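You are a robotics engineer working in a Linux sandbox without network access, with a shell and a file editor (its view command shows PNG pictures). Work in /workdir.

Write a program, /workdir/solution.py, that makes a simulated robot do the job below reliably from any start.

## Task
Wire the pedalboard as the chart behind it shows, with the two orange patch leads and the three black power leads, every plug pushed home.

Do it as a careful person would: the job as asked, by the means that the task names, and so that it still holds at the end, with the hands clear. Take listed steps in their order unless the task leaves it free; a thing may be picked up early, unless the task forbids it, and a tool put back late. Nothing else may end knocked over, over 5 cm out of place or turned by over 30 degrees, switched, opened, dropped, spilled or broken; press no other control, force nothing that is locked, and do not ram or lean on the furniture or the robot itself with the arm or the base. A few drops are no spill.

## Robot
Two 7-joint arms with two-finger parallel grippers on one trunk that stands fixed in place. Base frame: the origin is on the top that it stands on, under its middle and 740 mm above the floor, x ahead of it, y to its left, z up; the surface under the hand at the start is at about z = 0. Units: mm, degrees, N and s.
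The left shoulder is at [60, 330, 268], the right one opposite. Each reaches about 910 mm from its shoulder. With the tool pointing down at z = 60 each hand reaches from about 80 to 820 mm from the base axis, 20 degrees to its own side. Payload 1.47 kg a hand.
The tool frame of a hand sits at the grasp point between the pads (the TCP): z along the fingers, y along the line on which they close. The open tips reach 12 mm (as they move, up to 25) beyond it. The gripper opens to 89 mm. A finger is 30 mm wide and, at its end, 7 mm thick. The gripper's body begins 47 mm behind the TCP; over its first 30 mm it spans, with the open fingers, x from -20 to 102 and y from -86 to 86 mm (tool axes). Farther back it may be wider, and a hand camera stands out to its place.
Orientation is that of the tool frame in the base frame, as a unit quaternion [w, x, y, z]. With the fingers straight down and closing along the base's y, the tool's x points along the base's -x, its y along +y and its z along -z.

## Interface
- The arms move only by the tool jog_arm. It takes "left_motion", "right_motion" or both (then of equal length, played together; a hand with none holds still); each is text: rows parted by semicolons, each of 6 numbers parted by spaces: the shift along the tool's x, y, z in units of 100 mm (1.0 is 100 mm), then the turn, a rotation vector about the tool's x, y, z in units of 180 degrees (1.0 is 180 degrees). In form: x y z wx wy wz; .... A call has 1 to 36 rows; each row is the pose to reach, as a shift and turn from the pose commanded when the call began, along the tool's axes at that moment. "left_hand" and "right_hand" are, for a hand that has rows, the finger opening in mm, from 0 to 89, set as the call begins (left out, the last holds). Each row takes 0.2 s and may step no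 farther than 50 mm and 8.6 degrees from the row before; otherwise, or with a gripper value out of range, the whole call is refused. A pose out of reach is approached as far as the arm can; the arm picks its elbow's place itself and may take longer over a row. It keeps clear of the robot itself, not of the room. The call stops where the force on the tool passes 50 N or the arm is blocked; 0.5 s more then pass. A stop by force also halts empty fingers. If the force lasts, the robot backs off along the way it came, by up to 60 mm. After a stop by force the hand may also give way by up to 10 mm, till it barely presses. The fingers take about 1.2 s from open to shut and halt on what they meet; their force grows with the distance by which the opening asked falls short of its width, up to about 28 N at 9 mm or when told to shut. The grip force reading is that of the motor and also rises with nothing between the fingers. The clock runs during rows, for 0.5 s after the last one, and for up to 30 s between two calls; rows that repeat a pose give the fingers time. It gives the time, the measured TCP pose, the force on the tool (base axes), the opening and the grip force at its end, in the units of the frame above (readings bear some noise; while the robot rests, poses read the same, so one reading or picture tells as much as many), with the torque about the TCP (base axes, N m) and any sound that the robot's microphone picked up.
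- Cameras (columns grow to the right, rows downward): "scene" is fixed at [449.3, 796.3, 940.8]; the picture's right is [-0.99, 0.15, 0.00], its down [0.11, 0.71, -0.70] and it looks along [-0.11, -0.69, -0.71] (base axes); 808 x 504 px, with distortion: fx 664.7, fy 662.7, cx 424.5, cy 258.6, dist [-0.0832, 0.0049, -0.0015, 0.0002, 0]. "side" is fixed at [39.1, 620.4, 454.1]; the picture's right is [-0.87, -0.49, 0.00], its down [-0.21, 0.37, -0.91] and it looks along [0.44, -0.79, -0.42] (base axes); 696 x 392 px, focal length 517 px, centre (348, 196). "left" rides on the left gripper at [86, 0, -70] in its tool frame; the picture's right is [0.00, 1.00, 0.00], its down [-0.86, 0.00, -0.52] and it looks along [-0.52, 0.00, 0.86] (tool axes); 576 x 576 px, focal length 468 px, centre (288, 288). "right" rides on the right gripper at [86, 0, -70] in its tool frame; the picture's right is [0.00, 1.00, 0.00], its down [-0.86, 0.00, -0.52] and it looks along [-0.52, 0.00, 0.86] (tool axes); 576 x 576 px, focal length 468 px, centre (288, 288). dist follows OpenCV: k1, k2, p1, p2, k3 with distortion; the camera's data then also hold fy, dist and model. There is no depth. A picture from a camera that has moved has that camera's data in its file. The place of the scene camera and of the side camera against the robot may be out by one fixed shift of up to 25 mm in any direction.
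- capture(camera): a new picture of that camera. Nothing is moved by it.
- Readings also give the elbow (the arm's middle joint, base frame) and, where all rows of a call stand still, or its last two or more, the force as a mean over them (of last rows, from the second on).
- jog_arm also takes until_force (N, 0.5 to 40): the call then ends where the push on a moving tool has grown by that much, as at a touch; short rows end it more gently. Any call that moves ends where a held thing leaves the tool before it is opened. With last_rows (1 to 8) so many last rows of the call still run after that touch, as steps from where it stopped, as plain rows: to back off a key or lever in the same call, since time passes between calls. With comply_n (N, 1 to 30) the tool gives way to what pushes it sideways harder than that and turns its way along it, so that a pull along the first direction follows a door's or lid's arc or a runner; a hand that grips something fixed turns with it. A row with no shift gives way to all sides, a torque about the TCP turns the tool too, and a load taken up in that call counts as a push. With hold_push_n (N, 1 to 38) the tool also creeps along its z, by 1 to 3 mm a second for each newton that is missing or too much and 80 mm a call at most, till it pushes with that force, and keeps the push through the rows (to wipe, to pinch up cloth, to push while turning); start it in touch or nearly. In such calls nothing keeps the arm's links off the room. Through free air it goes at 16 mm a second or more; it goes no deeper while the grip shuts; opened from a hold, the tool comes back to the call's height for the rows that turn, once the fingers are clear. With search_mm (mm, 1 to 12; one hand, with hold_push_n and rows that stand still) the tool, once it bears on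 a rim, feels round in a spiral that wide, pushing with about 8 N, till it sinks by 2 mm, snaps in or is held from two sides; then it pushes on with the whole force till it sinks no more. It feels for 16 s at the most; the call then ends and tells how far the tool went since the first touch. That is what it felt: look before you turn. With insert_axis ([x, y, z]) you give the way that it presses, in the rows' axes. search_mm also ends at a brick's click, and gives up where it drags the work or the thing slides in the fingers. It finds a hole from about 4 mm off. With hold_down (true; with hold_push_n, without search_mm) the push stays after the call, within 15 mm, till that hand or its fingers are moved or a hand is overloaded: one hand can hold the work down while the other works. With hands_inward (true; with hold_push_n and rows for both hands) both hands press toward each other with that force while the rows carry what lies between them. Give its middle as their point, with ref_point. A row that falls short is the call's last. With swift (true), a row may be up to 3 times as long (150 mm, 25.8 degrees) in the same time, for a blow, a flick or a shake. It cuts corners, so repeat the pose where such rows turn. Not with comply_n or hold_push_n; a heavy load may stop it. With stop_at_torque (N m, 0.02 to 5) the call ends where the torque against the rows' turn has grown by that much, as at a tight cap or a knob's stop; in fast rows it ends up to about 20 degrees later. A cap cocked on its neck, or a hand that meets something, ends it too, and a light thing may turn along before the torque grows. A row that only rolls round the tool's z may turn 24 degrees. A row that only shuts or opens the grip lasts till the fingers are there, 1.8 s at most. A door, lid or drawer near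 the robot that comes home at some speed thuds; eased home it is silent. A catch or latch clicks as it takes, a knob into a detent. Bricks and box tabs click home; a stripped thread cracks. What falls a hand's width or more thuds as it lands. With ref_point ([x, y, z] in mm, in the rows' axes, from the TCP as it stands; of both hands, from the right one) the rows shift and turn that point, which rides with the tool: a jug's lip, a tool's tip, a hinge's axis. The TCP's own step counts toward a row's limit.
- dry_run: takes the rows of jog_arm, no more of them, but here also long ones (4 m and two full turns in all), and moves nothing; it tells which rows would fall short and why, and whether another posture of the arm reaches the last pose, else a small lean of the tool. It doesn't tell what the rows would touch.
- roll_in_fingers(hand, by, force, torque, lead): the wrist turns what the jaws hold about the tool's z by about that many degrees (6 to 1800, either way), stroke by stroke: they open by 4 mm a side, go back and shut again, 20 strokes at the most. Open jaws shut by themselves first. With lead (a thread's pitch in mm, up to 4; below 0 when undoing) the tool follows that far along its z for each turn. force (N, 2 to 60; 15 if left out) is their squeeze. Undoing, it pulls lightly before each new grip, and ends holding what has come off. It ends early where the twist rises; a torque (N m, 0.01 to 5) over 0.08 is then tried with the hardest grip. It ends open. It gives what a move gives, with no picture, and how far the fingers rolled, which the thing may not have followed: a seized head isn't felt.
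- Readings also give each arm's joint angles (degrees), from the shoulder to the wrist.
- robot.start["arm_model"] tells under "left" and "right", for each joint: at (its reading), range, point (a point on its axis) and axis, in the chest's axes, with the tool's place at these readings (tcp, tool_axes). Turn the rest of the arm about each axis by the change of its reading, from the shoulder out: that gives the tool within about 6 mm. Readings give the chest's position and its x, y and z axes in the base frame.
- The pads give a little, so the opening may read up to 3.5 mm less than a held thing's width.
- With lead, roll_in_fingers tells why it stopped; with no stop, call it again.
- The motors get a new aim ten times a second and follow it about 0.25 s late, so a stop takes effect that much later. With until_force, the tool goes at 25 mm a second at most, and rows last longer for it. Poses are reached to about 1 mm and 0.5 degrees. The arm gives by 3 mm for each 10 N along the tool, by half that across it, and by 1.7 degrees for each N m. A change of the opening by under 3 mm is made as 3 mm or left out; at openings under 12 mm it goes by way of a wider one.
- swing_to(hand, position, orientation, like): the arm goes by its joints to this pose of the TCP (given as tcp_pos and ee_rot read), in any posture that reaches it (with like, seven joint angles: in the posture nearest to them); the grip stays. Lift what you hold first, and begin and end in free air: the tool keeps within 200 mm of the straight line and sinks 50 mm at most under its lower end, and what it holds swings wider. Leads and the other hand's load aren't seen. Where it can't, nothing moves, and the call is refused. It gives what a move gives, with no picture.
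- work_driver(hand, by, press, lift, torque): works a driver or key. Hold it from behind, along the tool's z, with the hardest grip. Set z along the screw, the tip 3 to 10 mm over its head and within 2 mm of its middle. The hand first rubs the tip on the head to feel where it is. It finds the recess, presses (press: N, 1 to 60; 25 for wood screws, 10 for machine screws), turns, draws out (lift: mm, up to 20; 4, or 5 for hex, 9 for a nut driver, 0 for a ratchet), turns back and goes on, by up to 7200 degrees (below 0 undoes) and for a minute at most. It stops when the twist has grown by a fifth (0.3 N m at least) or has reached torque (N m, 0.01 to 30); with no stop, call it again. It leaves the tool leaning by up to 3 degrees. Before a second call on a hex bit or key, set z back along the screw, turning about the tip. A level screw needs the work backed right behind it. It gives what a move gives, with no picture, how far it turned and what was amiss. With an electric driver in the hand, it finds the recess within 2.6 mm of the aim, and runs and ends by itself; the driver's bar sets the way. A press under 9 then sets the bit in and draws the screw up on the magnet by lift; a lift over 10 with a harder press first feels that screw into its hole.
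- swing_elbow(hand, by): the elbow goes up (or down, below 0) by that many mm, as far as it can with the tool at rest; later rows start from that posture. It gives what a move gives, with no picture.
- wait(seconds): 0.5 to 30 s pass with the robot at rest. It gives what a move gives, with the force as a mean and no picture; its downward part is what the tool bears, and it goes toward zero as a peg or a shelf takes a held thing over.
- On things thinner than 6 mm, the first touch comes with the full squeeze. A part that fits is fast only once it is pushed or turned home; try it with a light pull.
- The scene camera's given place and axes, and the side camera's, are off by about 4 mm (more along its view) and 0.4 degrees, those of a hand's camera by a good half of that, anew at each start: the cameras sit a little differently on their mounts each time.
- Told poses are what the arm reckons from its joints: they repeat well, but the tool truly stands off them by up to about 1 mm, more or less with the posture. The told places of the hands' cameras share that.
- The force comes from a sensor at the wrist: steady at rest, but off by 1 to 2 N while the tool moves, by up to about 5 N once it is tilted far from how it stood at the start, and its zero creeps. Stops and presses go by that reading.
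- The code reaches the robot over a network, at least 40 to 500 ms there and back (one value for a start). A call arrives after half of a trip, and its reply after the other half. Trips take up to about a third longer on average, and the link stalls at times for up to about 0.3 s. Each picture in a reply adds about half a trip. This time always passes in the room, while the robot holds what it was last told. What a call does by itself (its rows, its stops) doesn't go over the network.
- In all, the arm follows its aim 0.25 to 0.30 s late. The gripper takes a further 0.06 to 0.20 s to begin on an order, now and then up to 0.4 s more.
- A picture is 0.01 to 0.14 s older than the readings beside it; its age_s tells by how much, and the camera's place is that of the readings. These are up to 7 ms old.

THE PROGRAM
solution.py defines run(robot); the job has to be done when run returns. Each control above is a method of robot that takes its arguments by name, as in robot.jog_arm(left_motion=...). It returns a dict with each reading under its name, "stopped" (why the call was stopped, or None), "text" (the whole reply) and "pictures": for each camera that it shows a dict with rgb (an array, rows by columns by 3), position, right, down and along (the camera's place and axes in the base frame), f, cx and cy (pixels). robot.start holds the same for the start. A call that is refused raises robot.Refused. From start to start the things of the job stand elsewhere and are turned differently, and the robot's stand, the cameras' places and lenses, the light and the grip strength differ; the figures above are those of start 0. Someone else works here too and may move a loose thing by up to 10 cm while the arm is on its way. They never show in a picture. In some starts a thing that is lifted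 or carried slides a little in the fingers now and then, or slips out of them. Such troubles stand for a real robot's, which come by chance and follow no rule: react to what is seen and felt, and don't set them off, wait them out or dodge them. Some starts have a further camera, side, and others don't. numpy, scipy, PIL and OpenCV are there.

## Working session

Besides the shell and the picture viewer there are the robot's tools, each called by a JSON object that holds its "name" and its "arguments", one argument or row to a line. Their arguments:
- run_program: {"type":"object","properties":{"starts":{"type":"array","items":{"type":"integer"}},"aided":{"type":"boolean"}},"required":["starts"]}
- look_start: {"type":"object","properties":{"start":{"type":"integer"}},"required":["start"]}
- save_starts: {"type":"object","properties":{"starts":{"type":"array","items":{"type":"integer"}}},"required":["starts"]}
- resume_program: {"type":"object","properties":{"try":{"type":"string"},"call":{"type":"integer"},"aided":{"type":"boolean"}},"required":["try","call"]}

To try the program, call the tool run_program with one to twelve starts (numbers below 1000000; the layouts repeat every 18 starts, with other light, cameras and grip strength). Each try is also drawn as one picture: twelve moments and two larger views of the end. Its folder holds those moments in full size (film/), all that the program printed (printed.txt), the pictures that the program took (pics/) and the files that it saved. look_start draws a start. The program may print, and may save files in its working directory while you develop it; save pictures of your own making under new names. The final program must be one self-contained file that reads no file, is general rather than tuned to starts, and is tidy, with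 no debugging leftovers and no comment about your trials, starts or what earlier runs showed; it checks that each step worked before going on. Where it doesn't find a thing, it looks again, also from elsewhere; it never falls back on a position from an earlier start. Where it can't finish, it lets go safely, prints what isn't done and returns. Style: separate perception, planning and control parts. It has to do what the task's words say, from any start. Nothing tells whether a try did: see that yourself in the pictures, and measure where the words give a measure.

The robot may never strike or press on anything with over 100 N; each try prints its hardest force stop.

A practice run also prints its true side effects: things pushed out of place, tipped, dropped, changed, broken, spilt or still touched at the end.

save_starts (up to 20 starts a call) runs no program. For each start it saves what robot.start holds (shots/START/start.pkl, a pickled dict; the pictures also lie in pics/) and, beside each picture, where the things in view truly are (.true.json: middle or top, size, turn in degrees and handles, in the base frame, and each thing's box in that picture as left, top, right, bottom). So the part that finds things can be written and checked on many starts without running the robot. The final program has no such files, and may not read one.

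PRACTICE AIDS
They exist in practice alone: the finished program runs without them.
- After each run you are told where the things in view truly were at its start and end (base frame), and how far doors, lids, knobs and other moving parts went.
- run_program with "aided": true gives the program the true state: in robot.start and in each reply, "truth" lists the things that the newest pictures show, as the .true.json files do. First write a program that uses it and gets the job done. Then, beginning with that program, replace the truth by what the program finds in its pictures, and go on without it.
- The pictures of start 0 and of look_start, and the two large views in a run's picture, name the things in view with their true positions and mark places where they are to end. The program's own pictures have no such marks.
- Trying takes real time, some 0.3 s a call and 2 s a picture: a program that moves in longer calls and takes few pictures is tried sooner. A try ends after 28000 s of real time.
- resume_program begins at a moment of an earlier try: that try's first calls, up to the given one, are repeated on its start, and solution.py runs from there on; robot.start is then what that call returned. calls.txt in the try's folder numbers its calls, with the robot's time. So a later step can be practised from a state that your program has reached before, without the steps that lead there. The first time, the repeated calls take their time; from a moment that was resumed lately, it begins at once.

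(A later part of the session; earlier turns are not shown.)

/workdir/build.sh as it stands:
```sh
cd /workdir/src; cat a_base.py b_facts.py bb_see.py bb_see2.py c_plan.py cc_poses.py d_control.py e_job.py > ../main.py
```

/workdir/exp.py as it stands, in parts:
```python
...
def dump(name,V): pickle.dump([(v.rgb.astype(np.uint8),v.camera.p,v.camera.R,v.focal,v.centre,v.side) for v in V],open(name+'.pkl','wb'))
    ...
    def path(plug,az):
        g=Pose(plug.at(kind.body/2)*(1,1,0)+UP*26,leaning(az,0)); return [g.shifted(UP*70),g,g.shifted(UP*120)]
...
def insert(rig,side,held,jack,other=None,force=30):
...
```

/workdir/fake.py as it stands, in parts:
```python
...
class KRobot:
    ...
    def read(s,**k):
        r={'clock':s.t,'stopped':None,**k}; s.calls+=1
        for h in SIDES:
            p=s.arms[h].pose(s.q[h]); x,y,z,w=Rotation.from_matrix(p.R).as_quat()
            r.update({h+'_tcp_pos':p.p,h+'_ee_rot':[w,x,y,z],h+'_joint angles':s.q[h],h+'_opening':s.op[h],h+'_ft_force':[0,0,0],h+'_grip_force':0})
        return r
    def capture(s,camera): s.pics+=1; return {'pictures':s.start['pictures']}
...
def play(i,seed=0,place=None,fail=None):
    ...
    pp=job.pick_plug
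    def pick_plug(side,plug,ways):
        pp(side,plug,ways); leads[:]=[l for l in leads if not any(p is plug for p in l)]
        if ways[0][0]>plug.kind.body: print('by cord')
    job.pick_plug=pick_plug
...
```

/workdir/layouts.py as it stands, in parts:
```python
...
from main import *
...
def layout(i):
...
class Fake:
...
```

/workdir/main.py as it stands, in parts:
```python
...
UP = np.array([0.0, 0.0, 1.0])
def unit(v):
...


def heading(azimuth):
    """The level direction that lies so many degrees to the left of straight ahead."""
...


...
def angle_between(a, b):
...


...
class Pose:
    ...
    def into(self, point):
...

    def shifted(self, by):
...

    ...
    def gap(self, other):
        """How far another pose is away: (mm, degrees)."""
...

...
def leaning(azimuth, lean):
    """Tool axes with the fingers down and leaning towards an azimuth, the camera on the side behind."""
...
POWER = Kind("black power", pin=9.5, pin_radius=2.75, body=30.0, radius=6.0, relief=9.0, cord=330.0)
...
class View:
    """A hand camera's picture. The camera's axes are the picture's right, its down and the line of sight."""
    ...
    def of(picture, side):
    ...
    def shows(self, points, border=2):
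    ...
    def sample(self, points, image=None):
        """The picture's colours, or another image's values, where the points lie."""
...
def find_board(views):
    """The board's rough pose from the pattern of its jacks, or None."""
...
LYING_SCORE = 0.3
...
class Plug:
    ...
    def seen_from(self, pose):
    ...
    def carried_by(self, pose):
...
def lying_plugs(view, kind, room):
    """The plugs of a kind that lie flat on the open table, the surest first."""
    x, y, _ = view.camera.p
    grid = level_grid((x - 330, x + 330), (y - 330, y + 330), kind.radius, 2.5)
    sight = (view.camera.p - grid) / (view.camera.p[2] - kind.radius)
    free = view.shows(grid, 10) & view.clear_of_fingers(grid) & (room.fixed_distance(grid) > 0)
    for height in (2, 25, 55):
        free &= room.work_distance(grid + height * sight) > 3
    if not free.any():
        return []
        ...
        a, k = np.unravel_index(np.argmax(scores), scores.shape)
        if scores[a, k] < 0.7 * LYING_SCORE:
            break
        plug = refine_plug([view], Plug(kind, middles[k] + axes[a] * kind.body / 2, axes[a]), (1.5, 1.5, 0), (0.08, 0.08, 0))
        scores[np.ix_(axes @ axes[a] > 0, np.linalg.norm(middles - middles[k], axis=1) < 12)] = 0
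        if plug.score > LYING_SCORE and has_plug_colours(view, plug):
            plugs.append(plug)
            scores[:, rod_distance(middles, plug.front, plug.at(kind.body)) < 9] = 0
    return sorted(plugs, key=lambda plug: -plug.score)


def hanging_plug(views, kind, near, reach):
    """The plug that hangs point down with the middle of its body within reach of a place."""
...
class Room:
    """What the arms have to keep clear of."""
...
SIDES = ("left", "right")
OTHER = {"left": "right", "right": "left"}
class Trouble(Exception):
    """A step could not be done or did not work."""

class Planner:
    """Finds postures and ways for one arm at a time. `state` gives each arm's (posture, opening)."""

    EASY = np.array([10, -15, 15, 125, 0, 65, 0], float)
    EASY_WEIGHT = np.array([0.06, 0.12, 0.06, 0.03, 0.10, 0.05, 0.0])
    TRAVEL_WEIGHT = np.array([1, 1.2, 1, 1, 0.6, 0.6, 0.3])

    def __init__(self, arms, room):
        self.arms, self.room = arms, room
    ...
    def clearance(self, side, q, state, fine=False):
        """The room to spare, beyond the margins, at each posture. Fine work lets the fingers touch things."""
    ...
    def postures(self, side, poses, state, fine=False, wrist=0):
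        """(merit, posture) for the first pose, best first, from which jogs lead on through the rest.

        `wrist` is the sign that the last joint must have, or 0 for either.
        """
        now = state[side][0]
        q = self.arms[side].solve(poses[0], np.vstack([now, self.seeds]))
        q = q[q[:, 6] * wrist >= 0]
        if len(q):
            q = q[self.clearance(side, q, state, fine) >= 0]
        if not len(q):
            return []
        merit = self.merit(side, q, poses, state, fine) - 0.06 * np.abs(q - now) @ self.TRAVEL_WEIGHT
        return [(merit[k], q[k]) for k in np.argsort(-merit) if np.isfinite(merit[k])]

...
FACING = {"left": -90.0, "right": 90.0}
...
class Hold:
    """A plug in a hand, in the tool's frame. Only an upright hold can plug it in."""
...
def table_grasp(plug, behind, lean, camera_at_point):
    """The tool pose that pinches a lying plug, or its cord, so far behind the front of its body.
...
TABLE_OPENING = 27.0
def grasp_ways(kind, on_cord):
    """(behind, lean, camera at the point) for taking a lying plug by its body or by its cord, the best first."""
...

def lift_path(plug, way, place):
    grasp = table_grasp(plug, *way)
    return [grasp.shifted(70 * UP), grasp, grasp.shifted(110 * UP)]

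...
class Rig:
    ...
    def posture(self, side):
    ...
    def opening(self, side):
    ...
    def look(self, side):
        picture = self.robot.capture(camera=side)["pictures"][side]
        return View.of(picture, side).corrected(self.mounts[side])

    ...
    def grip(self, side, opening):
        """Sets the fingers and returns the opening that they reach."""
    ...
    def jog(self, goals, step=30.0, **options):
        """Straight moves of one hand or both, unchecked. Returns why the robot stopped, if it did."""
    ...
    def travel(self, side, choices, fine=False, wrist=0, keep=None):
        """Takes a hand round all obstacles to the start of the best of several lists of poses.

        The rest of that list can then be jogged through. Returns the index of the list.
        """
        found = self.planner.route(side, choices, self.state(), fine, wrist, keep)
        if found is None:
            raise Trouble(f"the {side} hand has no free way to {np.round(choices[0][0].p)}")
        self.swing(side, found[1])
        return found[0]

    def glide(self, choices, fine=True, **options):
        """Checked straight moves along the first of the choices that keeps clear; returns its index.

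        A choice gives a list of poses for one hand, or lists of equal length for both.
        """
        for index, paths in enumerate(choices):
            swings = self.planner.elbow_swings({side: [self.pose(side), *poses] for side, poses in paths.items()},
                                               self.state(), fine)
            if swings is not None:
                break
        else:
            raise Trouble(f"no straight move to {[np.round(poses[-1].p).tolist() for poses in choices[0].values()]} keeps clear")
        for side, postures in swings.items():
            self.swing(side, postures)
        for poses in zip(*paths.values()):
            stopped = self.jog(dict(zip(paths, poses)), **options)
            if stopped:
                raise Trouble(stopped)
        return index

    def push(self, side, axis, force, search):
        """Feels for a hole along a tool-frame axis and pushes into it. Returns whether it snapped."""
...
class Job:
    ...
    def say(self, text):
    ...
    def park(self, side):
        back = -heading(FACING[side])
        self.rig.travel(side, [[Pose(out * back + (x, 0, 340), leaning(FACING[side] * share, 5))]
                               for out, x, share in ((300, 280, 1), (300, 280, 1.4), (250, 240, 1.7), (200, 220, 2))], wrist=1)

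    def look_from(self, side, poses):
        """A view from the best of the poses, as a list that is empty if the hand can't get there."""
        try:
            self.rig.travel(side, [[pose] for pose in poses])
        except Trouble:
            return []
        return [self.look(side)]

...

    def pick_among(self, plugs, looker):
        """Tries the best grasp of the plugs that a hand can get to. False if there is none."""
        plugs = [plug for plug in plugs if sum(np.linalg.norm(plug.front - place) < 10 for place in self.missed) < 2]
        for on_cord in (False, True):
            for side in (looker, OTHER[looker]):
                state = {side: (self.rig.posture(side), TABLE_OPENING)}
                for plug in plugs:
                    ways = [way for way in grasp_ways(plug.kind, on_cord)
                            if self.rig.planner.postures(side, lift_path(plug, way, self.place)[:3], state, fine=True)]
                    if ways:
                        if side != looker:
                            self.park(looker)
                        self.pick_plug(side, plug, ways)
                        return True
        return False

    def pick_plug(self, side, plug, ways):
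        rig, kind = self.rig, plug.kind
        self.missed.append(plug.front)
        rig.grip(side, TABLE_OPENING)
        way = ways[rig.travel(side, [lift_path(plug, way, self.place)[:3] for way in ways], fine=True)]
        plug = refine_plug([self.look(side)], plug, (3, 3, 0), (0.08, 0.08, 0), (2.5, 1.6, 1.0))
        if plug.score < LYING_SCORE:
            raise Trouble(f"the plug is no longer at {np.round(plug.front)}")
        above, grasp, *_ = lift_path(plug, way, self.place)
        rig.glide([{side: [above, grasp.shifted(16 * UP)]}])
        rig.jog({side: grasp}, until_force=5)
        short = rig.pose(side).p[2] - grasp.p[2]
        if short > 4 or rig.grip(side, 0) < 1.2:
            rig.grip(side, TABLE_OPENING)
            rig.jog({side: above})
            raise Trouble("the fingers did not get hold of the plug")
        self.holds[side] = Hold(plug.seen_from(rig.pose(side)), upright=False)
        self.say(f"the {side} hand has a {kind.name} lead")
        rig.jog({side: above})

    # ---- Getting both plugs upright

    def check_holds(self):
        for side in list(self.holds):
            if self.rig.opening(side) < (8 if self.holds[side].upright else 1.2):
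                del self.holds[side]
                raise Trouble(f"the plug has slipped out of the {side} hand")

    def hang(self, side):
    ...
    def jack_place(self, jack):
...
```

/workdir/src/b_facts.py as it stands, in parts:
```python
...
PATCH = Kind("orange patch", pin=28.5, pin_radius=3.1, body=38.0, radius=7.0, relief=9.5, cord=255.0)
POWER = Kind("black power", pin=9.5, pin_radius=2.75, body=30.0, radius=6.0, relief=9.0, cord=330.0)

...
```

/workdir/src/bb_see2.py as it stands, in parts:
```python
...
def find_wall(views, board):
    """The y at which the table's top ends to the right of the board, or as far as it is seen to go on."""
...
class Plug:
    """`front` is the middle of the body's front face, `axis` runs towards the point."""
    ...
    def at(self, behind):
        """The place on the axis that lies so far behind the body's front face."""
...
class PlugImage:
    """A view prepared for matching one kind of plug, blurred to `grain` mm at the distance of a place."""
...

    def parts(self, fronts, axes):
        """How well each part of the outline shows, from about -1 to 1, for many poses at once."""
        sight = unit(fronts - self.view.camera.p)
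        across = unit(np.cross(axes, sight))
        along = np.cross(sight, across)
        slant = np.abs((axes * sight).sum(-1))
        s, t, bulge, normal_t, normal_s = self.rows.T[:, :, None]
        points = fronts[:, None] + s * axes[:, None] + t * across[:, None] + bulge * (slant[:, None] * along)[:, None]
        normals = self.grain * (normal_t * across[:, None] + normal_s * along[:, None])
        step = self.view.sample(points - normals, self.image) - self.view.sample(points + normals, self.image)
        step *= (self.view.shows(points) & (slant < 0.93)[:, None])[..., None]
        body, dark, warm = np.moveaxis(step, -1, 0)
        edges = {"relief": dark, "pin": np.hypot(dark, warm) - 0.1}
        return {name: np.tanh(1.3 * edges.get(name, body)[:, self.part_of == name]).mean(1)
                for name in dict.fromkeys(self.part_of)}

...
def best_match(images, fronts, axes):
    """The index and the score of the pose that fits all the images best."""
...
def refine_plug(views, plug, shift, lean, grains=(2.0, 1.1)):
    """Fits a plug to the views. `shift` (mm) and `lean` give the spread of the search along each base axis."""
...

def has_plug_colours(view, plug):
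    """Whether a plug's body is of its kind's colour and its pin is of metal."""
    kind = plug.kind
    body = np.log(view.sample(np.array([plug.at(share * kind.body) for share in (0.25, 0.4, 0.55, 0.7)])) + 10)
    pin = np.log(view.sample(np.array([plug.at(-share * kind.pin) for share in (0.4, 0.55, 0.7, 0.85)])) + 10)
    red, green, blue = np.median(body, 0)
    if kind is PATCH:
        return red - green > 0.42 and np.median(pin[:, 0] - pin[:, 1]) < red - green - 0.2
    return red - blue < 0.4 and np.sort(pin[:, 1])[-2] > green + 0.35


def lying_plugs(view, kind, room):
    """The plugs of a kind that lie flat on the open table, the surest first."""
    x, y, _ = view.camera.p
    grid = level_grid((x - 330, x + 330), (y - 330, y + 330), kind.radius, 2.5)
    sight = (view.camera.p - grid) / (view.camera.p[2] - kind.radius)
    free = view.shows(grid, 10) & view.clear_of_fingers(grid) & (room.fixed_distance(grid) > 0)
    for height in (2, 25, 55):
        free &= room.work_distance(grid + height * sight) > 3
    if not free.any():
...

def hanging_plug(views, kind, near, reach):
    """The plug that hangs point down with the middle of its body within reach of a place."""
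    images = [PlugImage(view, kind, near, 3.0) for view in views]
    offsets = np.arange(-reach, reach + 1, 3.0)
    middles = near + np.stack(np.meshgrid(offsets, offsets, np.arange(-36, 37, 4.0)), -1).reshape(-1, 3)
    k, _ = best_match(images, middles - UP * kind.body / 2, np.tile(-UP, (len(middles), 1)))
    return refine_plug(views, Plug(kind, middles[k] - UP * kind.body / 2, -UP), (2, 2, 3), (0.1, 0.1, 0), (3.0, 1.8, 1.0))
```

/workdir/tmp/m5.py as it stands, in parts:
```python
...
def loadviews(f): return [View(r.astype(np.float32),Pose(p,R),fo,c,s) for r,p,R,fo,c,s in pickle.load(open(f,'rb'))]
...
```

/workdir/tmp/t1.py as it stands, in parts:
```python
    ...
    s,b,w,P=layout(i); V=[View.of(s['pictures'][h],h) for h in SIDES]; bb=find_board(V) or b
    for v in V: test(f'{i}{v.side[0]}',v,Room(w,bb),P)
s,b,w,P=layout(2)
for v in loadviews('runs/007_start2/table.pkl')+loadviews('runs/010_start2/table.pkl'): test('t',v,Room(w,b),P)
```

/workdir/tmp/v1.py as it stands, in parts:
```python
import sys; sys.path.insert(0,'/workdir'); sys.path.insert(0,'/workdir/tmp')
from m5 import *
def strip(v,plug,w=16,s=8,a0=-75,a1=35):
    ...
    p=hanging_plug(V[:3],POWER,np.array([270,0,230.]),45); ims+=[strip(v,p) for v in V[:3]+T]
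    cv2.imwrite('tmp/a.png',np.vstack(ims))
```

```bash
cd /workdir && cat > tmp/t2.py <<'E'
import sys; sys.path.insert(0,'/workdir'); sys.path.insert(0,'/workdir/tmp')
from layouts import *
from m5 import loadviews
from v1 import strip
out=[]
def test(name,v,room,P):
    for kind in (POWER,):
        F=lying_plugs(v,kind,room); T=[p for p in P if p.kind is kind]
        for f in F:
            m=[p for p in T if np.linalg.norm(p.front-f.front)<14 and angle_between(p.axis,f.axis)<15]
            if not m or f.score<0.5:
                im=strip(v,f,w=16,s=4,a0=-65,a1=25); cv2.putText(im,f'{name} {"ok" if m else "BAD"} {f.score:.2f}',(2,122),0,0.5,(0,0,255),1); out.append(im)
for i in (0,1,4,7,8,10,11,13):
    s,b,w,P=layout(i); V=[View.of(s['pictures'][h],h) for h in SIDES]; bb=find_board(V) or b
    for v in V: test(f'{i}{v.side[0]}',v,Room(w,bb),P)
s,b,w,P=layout(2)
for v in loadviews('runs/010_start2/table.pkl'): test('t',v,Room(w,b),P)
while len(out)%4: out.append(out[0]*0)
cv2.imwrite('tmp/a.png',np.vstack([np.hstack(out[k:k+4]) for k in range(0,len(out),4)]))
E
python3 tmp/t2.py
```

```text
(no output)
```

View /workdir/tmp/a.png

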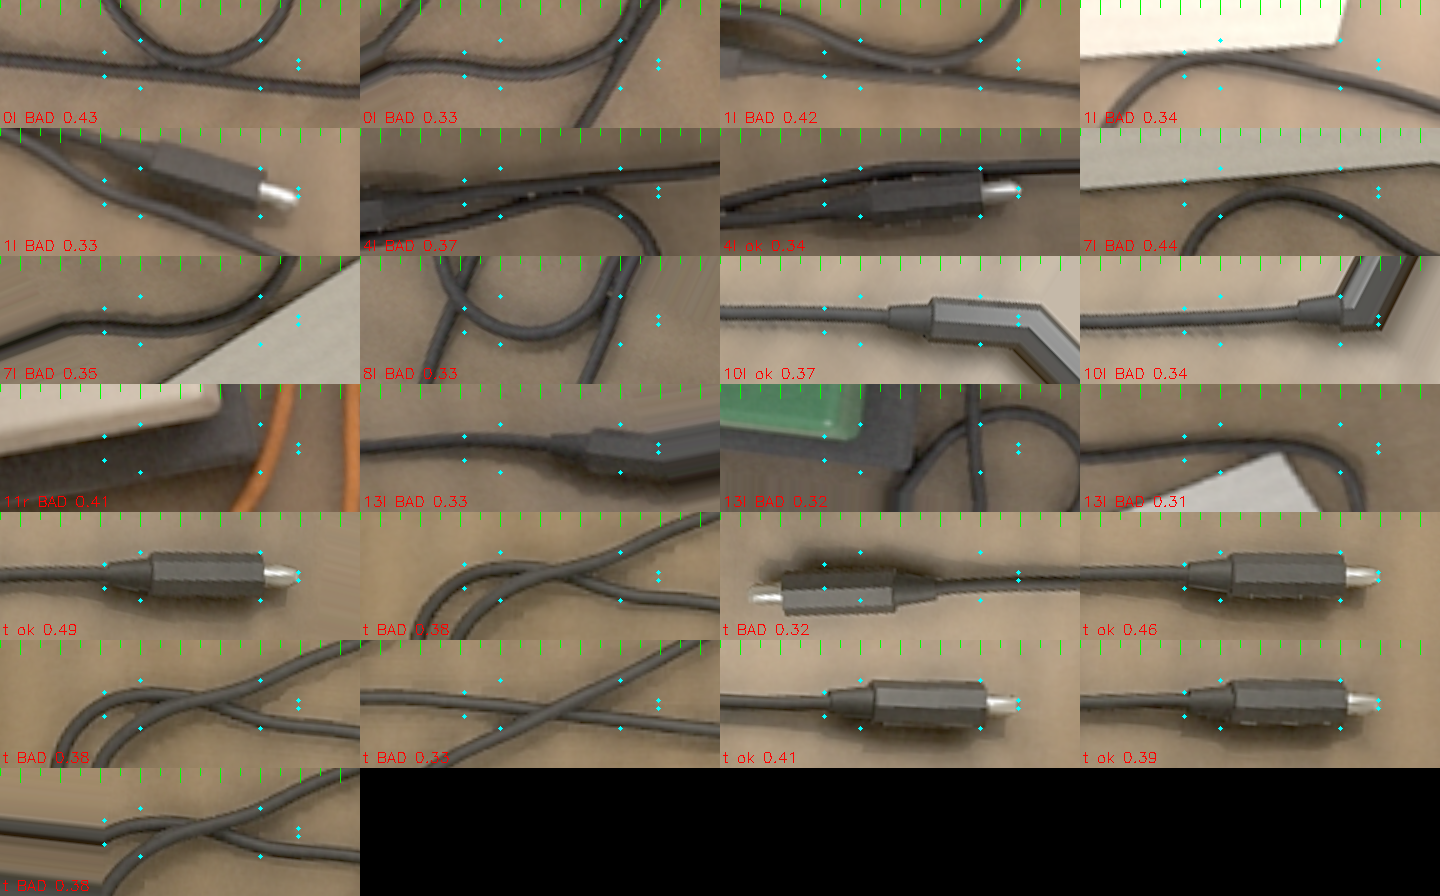

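```bash
cd /workdir && python3 - <<'E'
s=open('src/bb_see2.py').read()
a=s.index('def has_plug_colours'); b=s.index('def lying_plugs')
s=s[:a]+'''def has_plug_colours(view, plug):
    """Whether a lying plug's body is of its kind's colour and its pin stands out from the wood as metal."""
    kind, across = plug.kind, unit(np.cross(plug.axis, UP))
    body = np.array([plug.at(share * kind.body) for share in (0.25, 0.4, 0.55, 0.7)])
    pin = np.array([plug.at(-share * kind.pin) for share in (0.35, 0.5, 0.65, 0.8)])
    red, green, blue = np.median(np.log(view.sample(body) + 10), 0)
    on, left, right = (np.log(np.array([view.sample(pin + offset * across)[:, 2] for offset in offsets]) + 10)
                       for offsets in ((-1.5, 0, 1.5), (5.5, 7), (-5.5, -7)))
    shine = np.sort(on.max(0) - np.maximum(left.min(0), right.min(0)))[-2]
    return view.shows(plug.point) and shine > 0.25 and (red - green > 0.42 if kind is PATCH else red - blue < 0.4)


'''+s[b:]
a=s.index('def hanging_plug')
s=s[:a]+'''def hanging_plug(views, kind, near, reach):
    """The plug that hangs with its point more or less down and its body within reach of a place."""
    images = [PlugImage(view, kind, near, 3.0) for view in views]
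    offsets = np.arange(-reach, reach + 1, 3.0)
    middles = near + np.stack(np.meshgrid(offsets, offsets, np.arange(-39, 58, 3.0)), -1).reshape(-1, 3)
    middles = middles[np.argsort(-np.sum([image.blob(middles) for image in images], 0))[:1500]]
    axes = unit([-UP] + [math.tan(math.radians(tilt)) * heading(azimuth) - UP
                         for tilt, step in ((15, 60), (30, 30), (45, 24)) for azimuth in range(0, 360, step)])
    middles, axes = np.repeat(middles, len(axes), 0), np.tile(axes, (len(middles), 1))
    fronts = middles + axes * kind.body / 2
    k, _ = best_match(images, fronts, axes)
    return refine_plug(views, Plug(kind, fronts[k], axes[k]), (2, 2, 3), (0.1, 0.1, 0.05), (3.0, 1.8, 1.0))


def moved(before, after):
    """Whether something stirred in front of a camera that was at rest."""
    a, b = (cv2.GaussianBlur(np.log(view.rgb + 15), (0, 0), 2.0) for view in (before, after))
    change = np.abs(a - b - np.median(a - b, (0, 1))).max(-1)
    return (change > 0.15).sum() > 60
'''
s=s.replace('''    def parts(self, fronts, axes):''','''    def blob(self, points):
        """How much more like a plug's body the picture is at the points than to their left and right."""
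        aside = 2.2 * self.kind.radius * unit(np.cross(points - self.view.camera.p, UP))
        column = np.array([-8, 0, 8])[:, None, None] * UP + points
        on, left, right = (self.view.sample(column + shift, self.image)[..., 0].mean(0) for shift in (0, aside, -aside))
        return np.tanh(on - (left + right) / 2) * self.view.shows(points)

    def parts(self, fronts, axes):''')
open('src/bb_see2.py','w').write(s)
s=open('src/b_facts.py').read()
s=s.replace('body=30.0, radius=6.0, relief=9.0','body=29.0, radius=6.0, relief=9.5')
open('src/b_facts.py','w').write(s)
E
sh build.sh; python3 tmp/t1.py | grep -E "BAD|MISS|^t"; cat > tmp/t3.py <<'E'
import sys,glob; sys.path.insert(0,'/workdir'); sys.path.insert(0,'/workdir/tmp')
from m5 import *
for f in sorted(glob.glob('runs/*/hang*.pkl')):
    V=loadviews(f)[:3]; kind=POWER if '011' in f else PATCH; t=time.time()
    # where the cameras look
    p=hanging_plug(V,kind,np.array([270,0,230.]),45); print(f,p.at(kind.body/2),p.axis,round(p.score,2),f'{time.time()-t:.1f}s')
for run in ('005_start0','005_start2'):
    V=loadviews(f'runs/{run}/views.pkl'); b=find_board(V[:2]); print(run,b.p,find_wall(V,b),[find_wall([v],b) for v in V])
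E
python3 tmp/t3.py; grep -h -A1 hanging runs/0{07,08,11}_start2/printed.txt | cut -c1-220
```

```text
1l black good [0.55] BAD [(0.42, array([384., 199.])), (0.33, array([298., 182.]))] MISSED [array([301.93, 180.49])] 1.1s
1r orang good [] BAD [(0.45, array([ 347., -354.]))]   1.1s
4l black good [0.63, 0.33] BAD [(0.45, array([319., 225.])), (0.37, array([379., 228.]))]   1.1s
7l black good [] BAD [(0.44, array([366., 333.]))]   1.0s
t orang good [0.63, 0.61, 0.57, 0.56]     1.0s
t orang good [0.63, 0.62, 0.6, 0.57]     1.0s
t orang good [0.58, 0.55]     1.0s
t black good [0.59, 0.58, 0.56, 0.55, 0.49]   MISSED [array([165.64, 291.02])] 1.1s
t black good [0.58, 0.56, 0.56, 0.56, 0.45] BAD [(0.36, array([349., 133.]))]   1.1s
t black good [0.58, 0.57, 0.54, 0.51, 0.41, 0.39] BAD [(0.38, array([315., 139.]))]   1.2s
runs/007_start2/hang47.pkl [298.62  31.   190.02] [ 0.21 -0.58 -0.79] 0.11 1.6s
runs/007_start2/hang69.pkl [260.8  -41.13 189.78] [ 0.75 -0.02 -0.66] 0.1 2.3s
runs/008_start2/hang33.pkl [243.03  -9.32 248.75] [ 0.2   0.33 -0.92] 0.3 1.5s
runs/008_start2/hang56.pkl [225.68 -36.07 275.72] [-0.13 -0.95 -0.28] 0.19 2.0s
runs/011_start2/hang47.pkl [265.63   4.04 228.73] [-0.09  0.05 -0.99] 0.74 1.5s
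runs/011_start2/hang83.pkl [274.27 -15.36 228.66] [ 0.01 -0.29 -0.96] 0.69 1.7s
005_start0 [ 396.8 -129.2   64.3] -543.2000000000166 [None, np.float64(-401.20000000001664), None, None, None, None, None, None, np.float64(-543.2000000000166), np.float64(-545.2000000000166), None, np.float64(-543.2000000000166), np.float64(-439.20000000001664)]
005_start2 [397.6 -84.   64.3] -482.0000000000209 [None, np.float64(-448.0000000000209), None, None, None, None, None, None, np.float64(-484.0000000000209), np.float64(-482.0000000000209), None, np.float64(-404.0000000000209), np.float64(-482.0000000000209), np.float64(-392.0000000000209)]
[48] hanging [369.4  84.7 147.3] [  0.7   3.1 -57.2] 0.13509251177310944 expected [330.  60. 190.]
[('orange', array([323., -60., 147.]), 29.0, 5), ('orange', array([330.,  -2., 445.]), 170.0, 110)]
--
[69] hanging [320.6 167.5 224.9] [ -6.5  26.3 -50.5] 0.10119041055440903 expected [330. 120. 215.]
[('orange', array([327.,   2.,  71.]), 74.0, 90)]
--
[34] hanging [242.3 -14.6 238.3] [  4.6  -6.4 -56.8] 0.3598235845565796 expected [220.   0. 250.]
[('orange', array([242.,  -8., 238.]), 28.0, 6), ('orange', array([220.,  54., 551.]), 161.0, 132)]
--
[57] hanging [225.1 -45.6 276.4] [  1.3   6.1 -57. ] 0.11556505411863327 expected [220.   0. 250.]
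[('orange', array([220.,  82., 449.]), 28.0, 23), ('orange', array([225.,  47., 240.]), 171.0, 30)]
--
[48] hanging [265.6   3.8 229. ] [ -5.1   2.7 -57. ] 0.7893980145454407 expected [270.   0. 230.]
[48] truth [(array([266.,   4., 228.]), 16.0, 6), (array([266.,   4., 228.]), 16.0, 6)]
--
[84] hanging [274.4 -15.4 228.8] [  0.8 -17.  -54.7] 0.7009199261665344 expected [270.   0. 230.]
[84] truth [(array([274., -15., 230.]), -164.0, 16), (array([274., -15., 230.]), -164.0, 16)]
```

```bash
cd /workdir && cat > tmp/t4.py <<'E'
import sys; sys.path.insert(0,'/workdir'); sys.path.insert(0,'/workdir/tmp')
from layouts import *
from m5 import loadviews
import main
main.has_plug_colours=lambda v,p:v.shows(p.point)
def feats(view,plug):
    kind, across = plug.kind, unit(np.cross(plug.axis, UP))
    pin = np.array([plug.at(-share * kind.pin) for share in (0.35, 0.5, 0.65, 0.8)])
    L=lambda P:np.log(view.sample(P)+10)
    on=np.array([L(pin+o*across) for o in (-1.5,0,1.5)]); sd=np.array([L(pin+o*across) for o in (-7,-5.5,5.5,7)])
    w=lambda c:c[...,0]-c[...,2]
    shine=np.sort(on[...,2].max(0)-np.median(sd[...,2],0))[-2]
    cool=np.median(w(sd))-np.median(w(on[1]))
    body=np.array([L(np.array([plug.at(s*kind.body) for s in np.linspace(.12,.88,7)])+o*kind.radius*across) for o in (-.55,0,.55)])
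    return shine,cool,np.percentile(w(body),85)-np.percentile(w(body),15),np.median(on[1,:,1])-np.median(body[...,1])
rows=[]
def test(name,v,room,P):
    for kind in (PATCH,POWER):
        for f in lying_plugs(v,kind,room):
            m=[p for p in P if p.kind is kind and np.linalg.norm(p.front-f.front)<14 and angle_between(p.axis,f.axis)<15]
            rows.append((kind.name[:5],bool(m),round(f.score,2),name,np.round(feats(v,f),2).tolist()))
for i in range(18):
    s,b,w,P=layout(i); V=[View.of(s['pictures'][h],h) for h in SIDES]; bb=find_board(V) or b
    for v in V: test(f'{i}{v.side[0]}',v,Room(w,bb),P)
s,b,w,P=layout(2)
for v in loadviews('runs/007_start2/table.pkl')+loadviews('runs/010_start2/table.pkl'): test('t',v,Room(w,b),P)
for k in ('orang','black'):
  for ok in (True,False):
    R=[r for r in rows if r[0]==k and r[1]==ok]
    if not R: continue
    A=np.array([[r[2]]+r[4] for r in R]); np.set_printoptions(precision=2); print(k,ok,len(R)); print(np.percentile(A,[0,10,50,90,100],axis=0))
    if not ok: print([(r[2],r[3],[round(x,2) for x in r[4]]) for r in sorted(R,reverse=True)[:8]])
E
python3 tmp/t4.py
```

```text
orang True 24
[[0.49 1.13 0.27 0.04 0.31]
 [0.51 1.25 0.29 0.06 0.36]
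 [0.56 1.5  0.38 0.16 0.47]
 [0.63 1.72 0.48 0.34 0.69]
 [0.66 1.95 0.5  0.37 0.82]]
orang False 7
[[ 0.31  0.09 -0.81  0.17 -0.23]
 [ 0.35  0.1  -0.76  0.21 -0.21]
 [ 0.42  0.11 -0.67  0.28 -0.14]
 [ 0.53  0.22 -0.4   0.55  0.01]
 [ 0.57  0.28  0.01  0.62  0.03]]
[(0.57, '1r', [0.11, -0.81, 0.17, -0.23]), (0.5, '1r', [0.11, -0.71, 0.28, -0.14]), (0.45, '1r', [0.28, -0.73, 0.51, -0.19]), (0.42, '2r', [0.14, -0.67, 0.23, -0.0]), (0.41, '12r', [0.18, -0.67, 0.62, -0.02]), (0.38, '15r', [0.09, -0.67, 0.49, -0.2]), (0.31, '1r', [0.1, 0.01, 0.26, 0.03])]
black True 38
[[ 0.31 -0.11  0.07  0.03  0.04]
 [ 0.35  0.56  0.28  0.05  0.57]
 [ 0.54  1.26  0.41  0.1   1.36]
 [ 0.58  1.45  0.52  0.2   1.55]
 [ 0.65  1.67  0.55  0.35  2.04]]
black False 61
[[ 0.3  -0.96 -1.01  0.14 -0.5 ]
 [ 0.31 -0.52 -0.77  0.19 -0.26]
 [ 0.33  0.11  0.    0.27  0.48]
 [ 0.39  0.37  0.24  0.68  0.74]
 [ 0.45  1.42  0.44  1.03  1.98]]
[(0.45, '4l', [-0.38, 0.38, 0.26, -0.03]), (0.44, '0l', [0.26, -0.07, 0.28, 0.65]), (0.42, '1l', [0.2, -0.12, 0.24, 0.49]), (0.41, 't', [-0.27, 0.09, 0.28, -0.31]), (0.41, '11r', [0.07, -0.13, 0.14, 0.65]), (0.39, 't', [-0.18, 0.09, 0.32, -0.24]), (0.39, 't', [-0.39, 0.17, 0.32, -0.31]), (0.38, '12r', [-0.96, 0.17, 0.28, -0.02])]
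```

```bash
cd /workdir && python3 - <<'E'
s=open('src/bb_see2.py').read()
a=s.index('def has_plug_colours'); b=s.index('def lying_plugs')
s=s[:a]+'''def has_plug_colours(view, plug):
    """Whether a lying plug's body is of its kind's colour and its pin stands out from the wood as metal."""
    kind, across = plug.kind, unit(np.cross(plug.axis, UP))
    body = np.array([plug.at(share * kind.body) for share in (0.25, 0.4, 0.55, 0.7)])
    pin = np.array([plug.at(-share * kind.pin) for share in (0.35, 0.5, 0.65, 0.8)])
    red, green, blue = np.median(np.log(view.sample(body) + 10), 0)
    on, beside = (np.log(np.array([view.sample(pin + offset * across) for offset in offsets]) + 10)
                  for offsets in ((-1.5, 0, 1.5), (-7, -5.5, 5.5, 7)))
    shine = np.sort(on[..., 2].max(0) - np.median(beside[..., 2], 0))[-2]
    coolness = np.median(beside[..., 0] - beside[..., 2]) - np.median(on[1, :, 0] - on[1, :, 2])
    return view.shows(plug.point) and shine + 2 * coolness > 1 and (red - green > 0.42 if kind is PATCH else red - blue < 0.4)


def clutter(view, plug):
    """The share of the ground on both sides of a lying plug, where the fingers come down, that isn't bare."""
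    across = unit(np.cross(plug.axis, UP))
    ground = np.array([plug.at(plug.kind.body / 2 + along) + sign * offset * across - 3 * UP for along in range(-16, 17, 2)
                       for sign in (-1, 1) for offset in np.arange(plug.kind.radius + 3, 21, 1.5)])
    colour = np.log(view.sample(ground) + 4)
    warmth = colour[:, 0] - colour[:, 2]
    return np.mean(np.abs(warmth - np.median(warmth)) > 0.22)


'''+s[b:]
s=s.replace('''    return sorted(plugs, key=lambda plug: -plug.score)


def hanging''','''    return sorted(plugs, key=lambda plug: 2 * clutter(view, plug) - plug.score)


def hanging''')
s=s.replace("the surest first.","the surest and freest first.")
open('src/bb_see2.py','w').write(s)

s=open('src/c_plan.py').read()
s=s.replace("q = q[self.clearance(side, q, state, fine) >= 0]","q = q[self.clearance(side, q, state) >= 0]")
s=s.replace('''class Planner:''','''class NoWay(Trouble):
    """No free way was found, so nothing has moved."""


class Planner:''')
open('src/c_plan.py','w').write(s)
s=open('src/d_control.py').read()
s=s.replace('raise Trouble(f"the {side} hand has no free way','raise NoWay(f"the {side} hand has no free way').replace('raise Trouble(f"no straight move','raise NoWay(f"no straight move')
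open('src/d_control.py','w').write(s)
s=open('src/cc_poses.py').read()
a=s.index('def lift_path')
s=s[:a]+'''def descents(plug, way):
    """Lists of poses that lead down to a grasp on the table, from near by and from higher up."""
    grasp = table_grasp(plug, *way)
    return [[grasp.shifted(height * UP), grasp] for height in (70, 190)]

'''
open('src/cc_poses.py','w').write(s)
s=open('src/e_job.py').read()
a=s.index('    def pick_among'); b=s.index('    # ---- Getting both')
s=s[:a]+'''    def pick_among(self, plugs, looker):
        """Tries the best grasp of the plugs that a hand can get to. False if there is none."""
        rig = self.rig
        plugs = [plug for plug in plugs if sum(np.linalg.norm(plug.front - place) < 10 for place in self.missed) < 2]
        for on_cord, side, plug in itertools.product((False, True), (looker, OTHER[looker]), plugs):
            alone = {side: (rig.posture(side), TABLE_OPENING)}
            options = ((way, poses) for way in grasp_ways(plug.kind, on_cord) for poses in descents(plug, way))
            options = list(itertools.islice((option for option in options if rig.planner.postures(side, option[1], alone, True)), 6))
            if options:
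                self.park(OTHER[side])
                rig.grip(side, TABLE_OPENING)
                try:
                    way, _ = options[rig.travel(side, [poses for _, poses in options], fine=True)]
                except NoWay:
                    continue
                self.pick_plug(side, plug, way)
                return True
        return False

    def pick_plug(self, side, plug, way):
        """Takes a plug, or the cord behind it, from a pose above it."""
        rig, kind = self.rig, plug.kind
        self.missed.append(plug.front)
        rig.glide([{side: [table_grasp(plug, *way).shifted(70 * UP)]}])
        plug = refine_plug([self.look(side)], plug, (3, 3, 0), (0.08, 0.08, 0), (2.5, 1.6, 1.0))
        if plug.score < LYING_SCORE:
            raise Trouble(f"the plug is no longer at {np.round(plug.front)}")
        grasp = table_grasp(plug, *way)
        rig.glide([{side: [grasp.shifted(45 * UP), grasp.shifted(14 * UP)]}])
        rig.jog({side: grasp}, until_force=5)
        width = 2 * kind.radius - 0.6 if way[0] < kind.body else 2.5
        if rig.pose(side).p[2] - grasp.p[2] > 4 or abs(rig.grip(side, 0) - width) > 1.8:
            self.say(f"short {rig.pose(side).p[2] - grasp.p[2]:.1f} opening {rig.opening(side)}")
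            rig.grip(side, TABLE_OPENING)
            rig.jog({side: grasp.shifted(70 * UP)})
            raise Trouble("the fingers did not get hold of the plug")
        self.holds[side] = Hold(plug.seen_from(rig.pose(side)), upright=False)
        self.say(f"the {side} hand has a {kind.name} lead")
        rig.jog({side: grasp.shifted(70 * UP)})

'''+s[b:]
s=s.replace('''        back = -heading(FACING[side])
        self.rig.travel(side, [[Pose(out * back + (x, 0, 340), leaning(FACING[side] * share, 5))]
                               for out, x, share in ((300, 280, 1), (300, 280, 1.4), (250, 240, 1.7), (200, 220, 2))], wrist=1)
''','''        poses = [Pose((x, 0, 340) - out * heading(FACING[side]), leaning(FACING[side] * share, 5))
                 for out, x, share in ((300, 280, 1), (300, 280, 1.4), (250, 240, 1.7), (200, 220, 2))]
        if all(self.rig.pose(side).gap(pose)[0] > 10 for pose in poses):
            self.rig.travel(side, [[pose] for pose in poses], wrist=1)
''')
s=s.replace('''        except Trouble:
            return []''','''        except NoWay:
            return []''')
open('src/e_job.py','w').write(s)
s=open('fake.py').read()
s=s.replace("def pick_plug(side,plug,ways):\n        pp(side,plug,ways)","def pick_plug(side,plug,way):\n        R.width=2*plug.kind.radius-0.5 if way[0]<plug.kind.body else 3; pp(side,plug,way); R.width=2*plug.kind.radius-0.5").replace("ways[0][0]>","way[0]>")
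open('fake.py','w').write(s)
E
sh build.sh; cat > dev.py <<'E'
import sys,pickle,time,traceback; sys.path.insert(0,'/workdir')
from main import *
import main
np.set_printoptions(precision=1,suppress=True,linewidth=200)
def things(r):
    t=r.get('truth'); t=t['things'] if isinstance(t,dict) else t
    return t or []
class Dev(Job):
    saved=None
    def look(self,side):
        v=super().look(side); self.saved=self.saved or []
        self.saved.append((cv2.imencode('.png',v.rgb.astype(np.uint8))[1],v.camera.p,v.camera.R,v.focal,v.centre,v.side,self.rig.readings['clock'],sys._getframe(1).f_code.co_name,
                           {s:(self.rig.pose(s).p,self.rig.pose(s).R,self.rig.opening(s),(self.holds[s].plug.front,self.holds[s].plug.axis) if s in self.holds else None) for s in SIDES}))
        return v
    def audit(self,label):
        if 'truth' not in self.rig.readings and 'truth' not in self.rig.robot.start: return
        T=[t for t in things(self.rig.robot.capture(camera='scene')) if 'plug' in t['name']]
        for s,h in self.holds.items():
            pose=self.rig.pose(s); k=h.plug.kind; c=h.plug.at(k.length/2-k.pin)
            if not T: continue
            t=min(T,key=lambda t:np.linalg.norm(pose.into(t['centre'])-c))
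            self.say(f"  [{label}] {s} in-hand error {pose.into(t['centre'])-c} tilt {t['tilt']} vs {angle_between(h.plug.carried_by(pose).axis,-UP):.0f} opening {self.rig.opening(s)}")
    def shut_on(self,side,plug):
        ok=super().shut_on(side,plug); self.say(f'  shut {ok} score {plug.score:.2f} tilt {angle_between(plug.axis,-UP):.0f} opening {self.rig.opening(side)}'); return ok
    def carry_to_board(self,link):
        super().carry_to_board(link); self.audit('carried')
    def plug_in(self,side,jack):
        rig=self.rig; push=rig.push
        def p(*a):
            r=push(*a); self.say(f"  push {r} miss {self.holds[side].plug.carried_by(rig.pose(side)).front-self.jack_place(jack)} {rig.readings['stopped']}"); return r
        rig.push=p
        try: super().plug_in(side,jack)
        finally: del rig.push
def run(robot,cls=Dev):
    job=cls(robot)
    hp=main.hanging_plug
    def hanging(views,kind,near,reach):
        p=hp(views,kind,near,reach); job.say(f'  hanging off {p.at(kind.body/2)-near} tilt {angle_between(p.axis,-UP):.0f} score {p.score:.2f}'); return p
    main.hanging_plug=hanging
    try: job.run()
    except Exception: traceback.print_exc(limit=-3,file=sys.stdout)
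    finally: pickle.dump(job.saved,open('views.pkl','wb'))
def load(f):
    out=[]
    for im,p,R,fo,c,s,t,why,hands in pickle.load(open(f,'rb')):
        v=View(cv2.imdecode(im,1).astype(np.float32),Pose(p,R),fo,c,s); v.t,v.why,v.hands=t,why,hands; out.append(v)
    return out
E
cat > solution.py <<'E'
import sys; sys.path.insert(0,'/workdir')
from dev import run
E
python3 fake.py 2,6,9
```

```text
2 ok 10 t 505 calls 300 swings 100 pics 66 cpu 9 []
6 ok 10 t 492 calls 293 swings 93 pics 66 cpu 14 ['by cord']
9 FAILED 4 t 605 calls 408 swings 211 pics 93 cpu 117 ['263 s: no orange patch lead is to be seen where a hand can take it', '306 s: no orange patch lead is to be seen where a hand can take it', '348 s: no orange patch lead is to be seen where a hand can take it']
```

{"name": "run_program", "arguments": {
  "starts": [2],
  "aided": true
}}

```text
start 2: the program ran to its end; ended at 1268 s after 584 calls; force stops 0; side effects: pb power1 a is still touched; pb power1 b is still touched; picture: runs/013_start2/film.png
truly, at the start (base frame, mm): orange patch lead middle [339.0, -262.0, 4.0]; orange patch plug middle [237.0, -267.0, 7.0], turned -64.0 degrees; orange patch plug middle [253.0, -299.0, 7.0], turned -64.0 degrees; orange patch lead middle [508.0, -425.0, 3.0]; orange patch plug middle [427.0, -365.0, 7.0], turned -116.0 degrees; orange patch plug middle [411.0, -397.0, 7.0], turned -116.0 degrees; black power lead middle [289.0, 114.0, 3.0]; black power plug middle [183.0, 125.0, 6.0], turned -86.0 degrees; black power plug middle [185.0, 89.0, 6.0], turned -86.0 degrees; black power lead middle [285.0, 139.0, 5.0]; black power plug middle [204.0, 206.0, 6.0], turned -123.0 degrees; black power plug middle [184.0, 175.0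, 6.0], turned -123.0 degrees; black power lead middle [282.0, 256.0, 3.0]; black power plug middle [180.0, 289.0, 6.0], turned -98.0 degrees; black power plug middle [175.0, 253.0, 6.0], turned -98.0 degrees; wiring chart middle [648.0, -60.0, 133.0], turned -89.0 degrees
truly, at the end (base frame, mm): orange patch lead middle [434.0, -28.0, 115.0]; orange patch plug middle [398.0, -2.0, 72.0], turned -170.0 degrees; orange patch plug middle [398.0, -50.0, 72.0], turned 25.0 degrees; orange patch lead middle [440.0, -144.0, 133.0]; orange patch plug middle [398.0, -110.0, 72.0], turned -149.0 degrees; orange patch plug middle [398.0, -158.0, 72.0], turned 24.0 degrees; black power lead middle [410.0, -127.0, 132.0]; black power plug middle [467.0, -80.0, 88.0], turned 31.0 degrees; black power plug middle [398.0, -80.0, 78.0], turned -119.0 degrees; black power lead middle [377.0, -85.0, 172.0]; black power plug middle [474.0, -27.0, 137.0], turned 84.0 degrees; black power plug middle [322.0, -180.0, 171.0], turned -153.0 degrees; black power lead middle [282.0, 256.0, 3.0]; black power plug middle [180.0, 289.0, 6.0], turned -98.0 degrees; black power plug middle [175.0, 253.0, 6.0], turned -98.0 degrees; wiring chart middle [648.0, -60.0, 133.0], turned -89.0 degrees
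truly, parts that move: white shipping box lid flap turns from 90 (shut) to 0 (open) degrees: 0 at the start, 0 to 0 on the way, 0 at the end; white shipping box right lid wing turns from 90 (shut) to 0 (open) degrees: 0 at the start, 0 to 0 on the way, 0 at the end
s:   hanging off [-10.8 -12.4  12.2] tilt 35 score 0.75
985 s:   shut True score 0.76 tilt 35 opening 11.7
985 s: the left hand has a plug upright
992 s:   [carried] right in-hand error [ 1.1 -0.2  2. ] tilt 7 vs 0 opening 11.2
992 s:   [carried] left in-hand error [-1.  -0.2 -0. ] tilt 1 vs 0 opening 11.7
1014 s:   push False miss [-0.2  1.5  2.2] None
1032 s:   push False miss [0.3 1.5 1.5] None
1034 s: the plug did not snap into supply 9V
1058 s:   hanging off [-10.8 -13.    8.8] tilt 36 score 0.75
1067 s:   shut True score 0.75 tilt 35 opening 11.7
1067 s: the left hand has a plug upright
1074 s:   [carried] right in-hand error [1.1 0.3 1.9] tilt 7 vs 0 opening 11.2
1074 s:   [carried] left in-hand error [-1.   0.1 -1.1] tilt 1 vs 0 opening 11.7
1089 s:   push False miss [0.8 0.1 2.5] stopped in row 3 (left hand): it sank and bears again, or is held from two sides; the commanded pose is now the measured one
1100 s:   push False miss [ 0.5 -0.1  1.7] stopped in row 3 (left hand): it sank and bears again, or is held from two sides; the commanded pose is now the measured one
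1102 s: the plug did not snap into supply 9V
1126 s:   hanging off [-12.1 -12.7   8.8] tilt 36 score 0.75
1134 s:   shut True score 0.75 tilt 36 opening 11.7
1134 s: the left hand has a plug upright
1143 s:   [carried] right in-hand error [1.6 0.6 1.8] tilt 7 vs 0 opening 11.2
1143 s:   [carried] left in-hand error [-1.1 -0.2 -0.7] tilt 1 vs 0 opening 11.7
1164 s:   push False miss [0.7 2.4 1.7] None
1183 s:   push False miss [0.9 2.3 1.6] None
1184 s: the plug did not snap into supply 9V
1210 s:   hanging off [-10.3 -12.9   8.7] tilt 36 score 0.75
1218 s:   shut True score 0.76 tilt 36 opening 11.7
1218 s: the left hand has a plug upright
1226 s:   [carried] right in-hand error [2.  0.3 2.2] tilt 7 vs 0 opening 11.2
1226 s:   [carried] left in-hand error [-1.3 -0.7 -0.6] tilt 1 vs 0 opening 11.7
1248 s:   push False miss [1.  2.6 2.3] None
1266 s:   push False miss [1.  2.7 1.9] None
1268 s: the plug did not snap into supply 9V
Traceback (most recent call last):
  File "/workdir/main.py", line 1472, in next_step
    self.plug_in(link.first, link.jack(link.first))
    ~~~~~~~~~~~~^^^^^^^^^^^^^^^^^^^^^^^^^^^^^^^^^^^
  File "/workdir/dev.py", line 32, in plug_in
    try: super().plug_in(side,jack)
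         ~~~~~~~~~~~~~~~^^^^^^^^^^^
  File "/workdir/main.py", line 1411, in plug_in
    raise Trouble(f"the plug did not snap into {jack}")
main.Trouble: the plug did not snap into supply 9V
```

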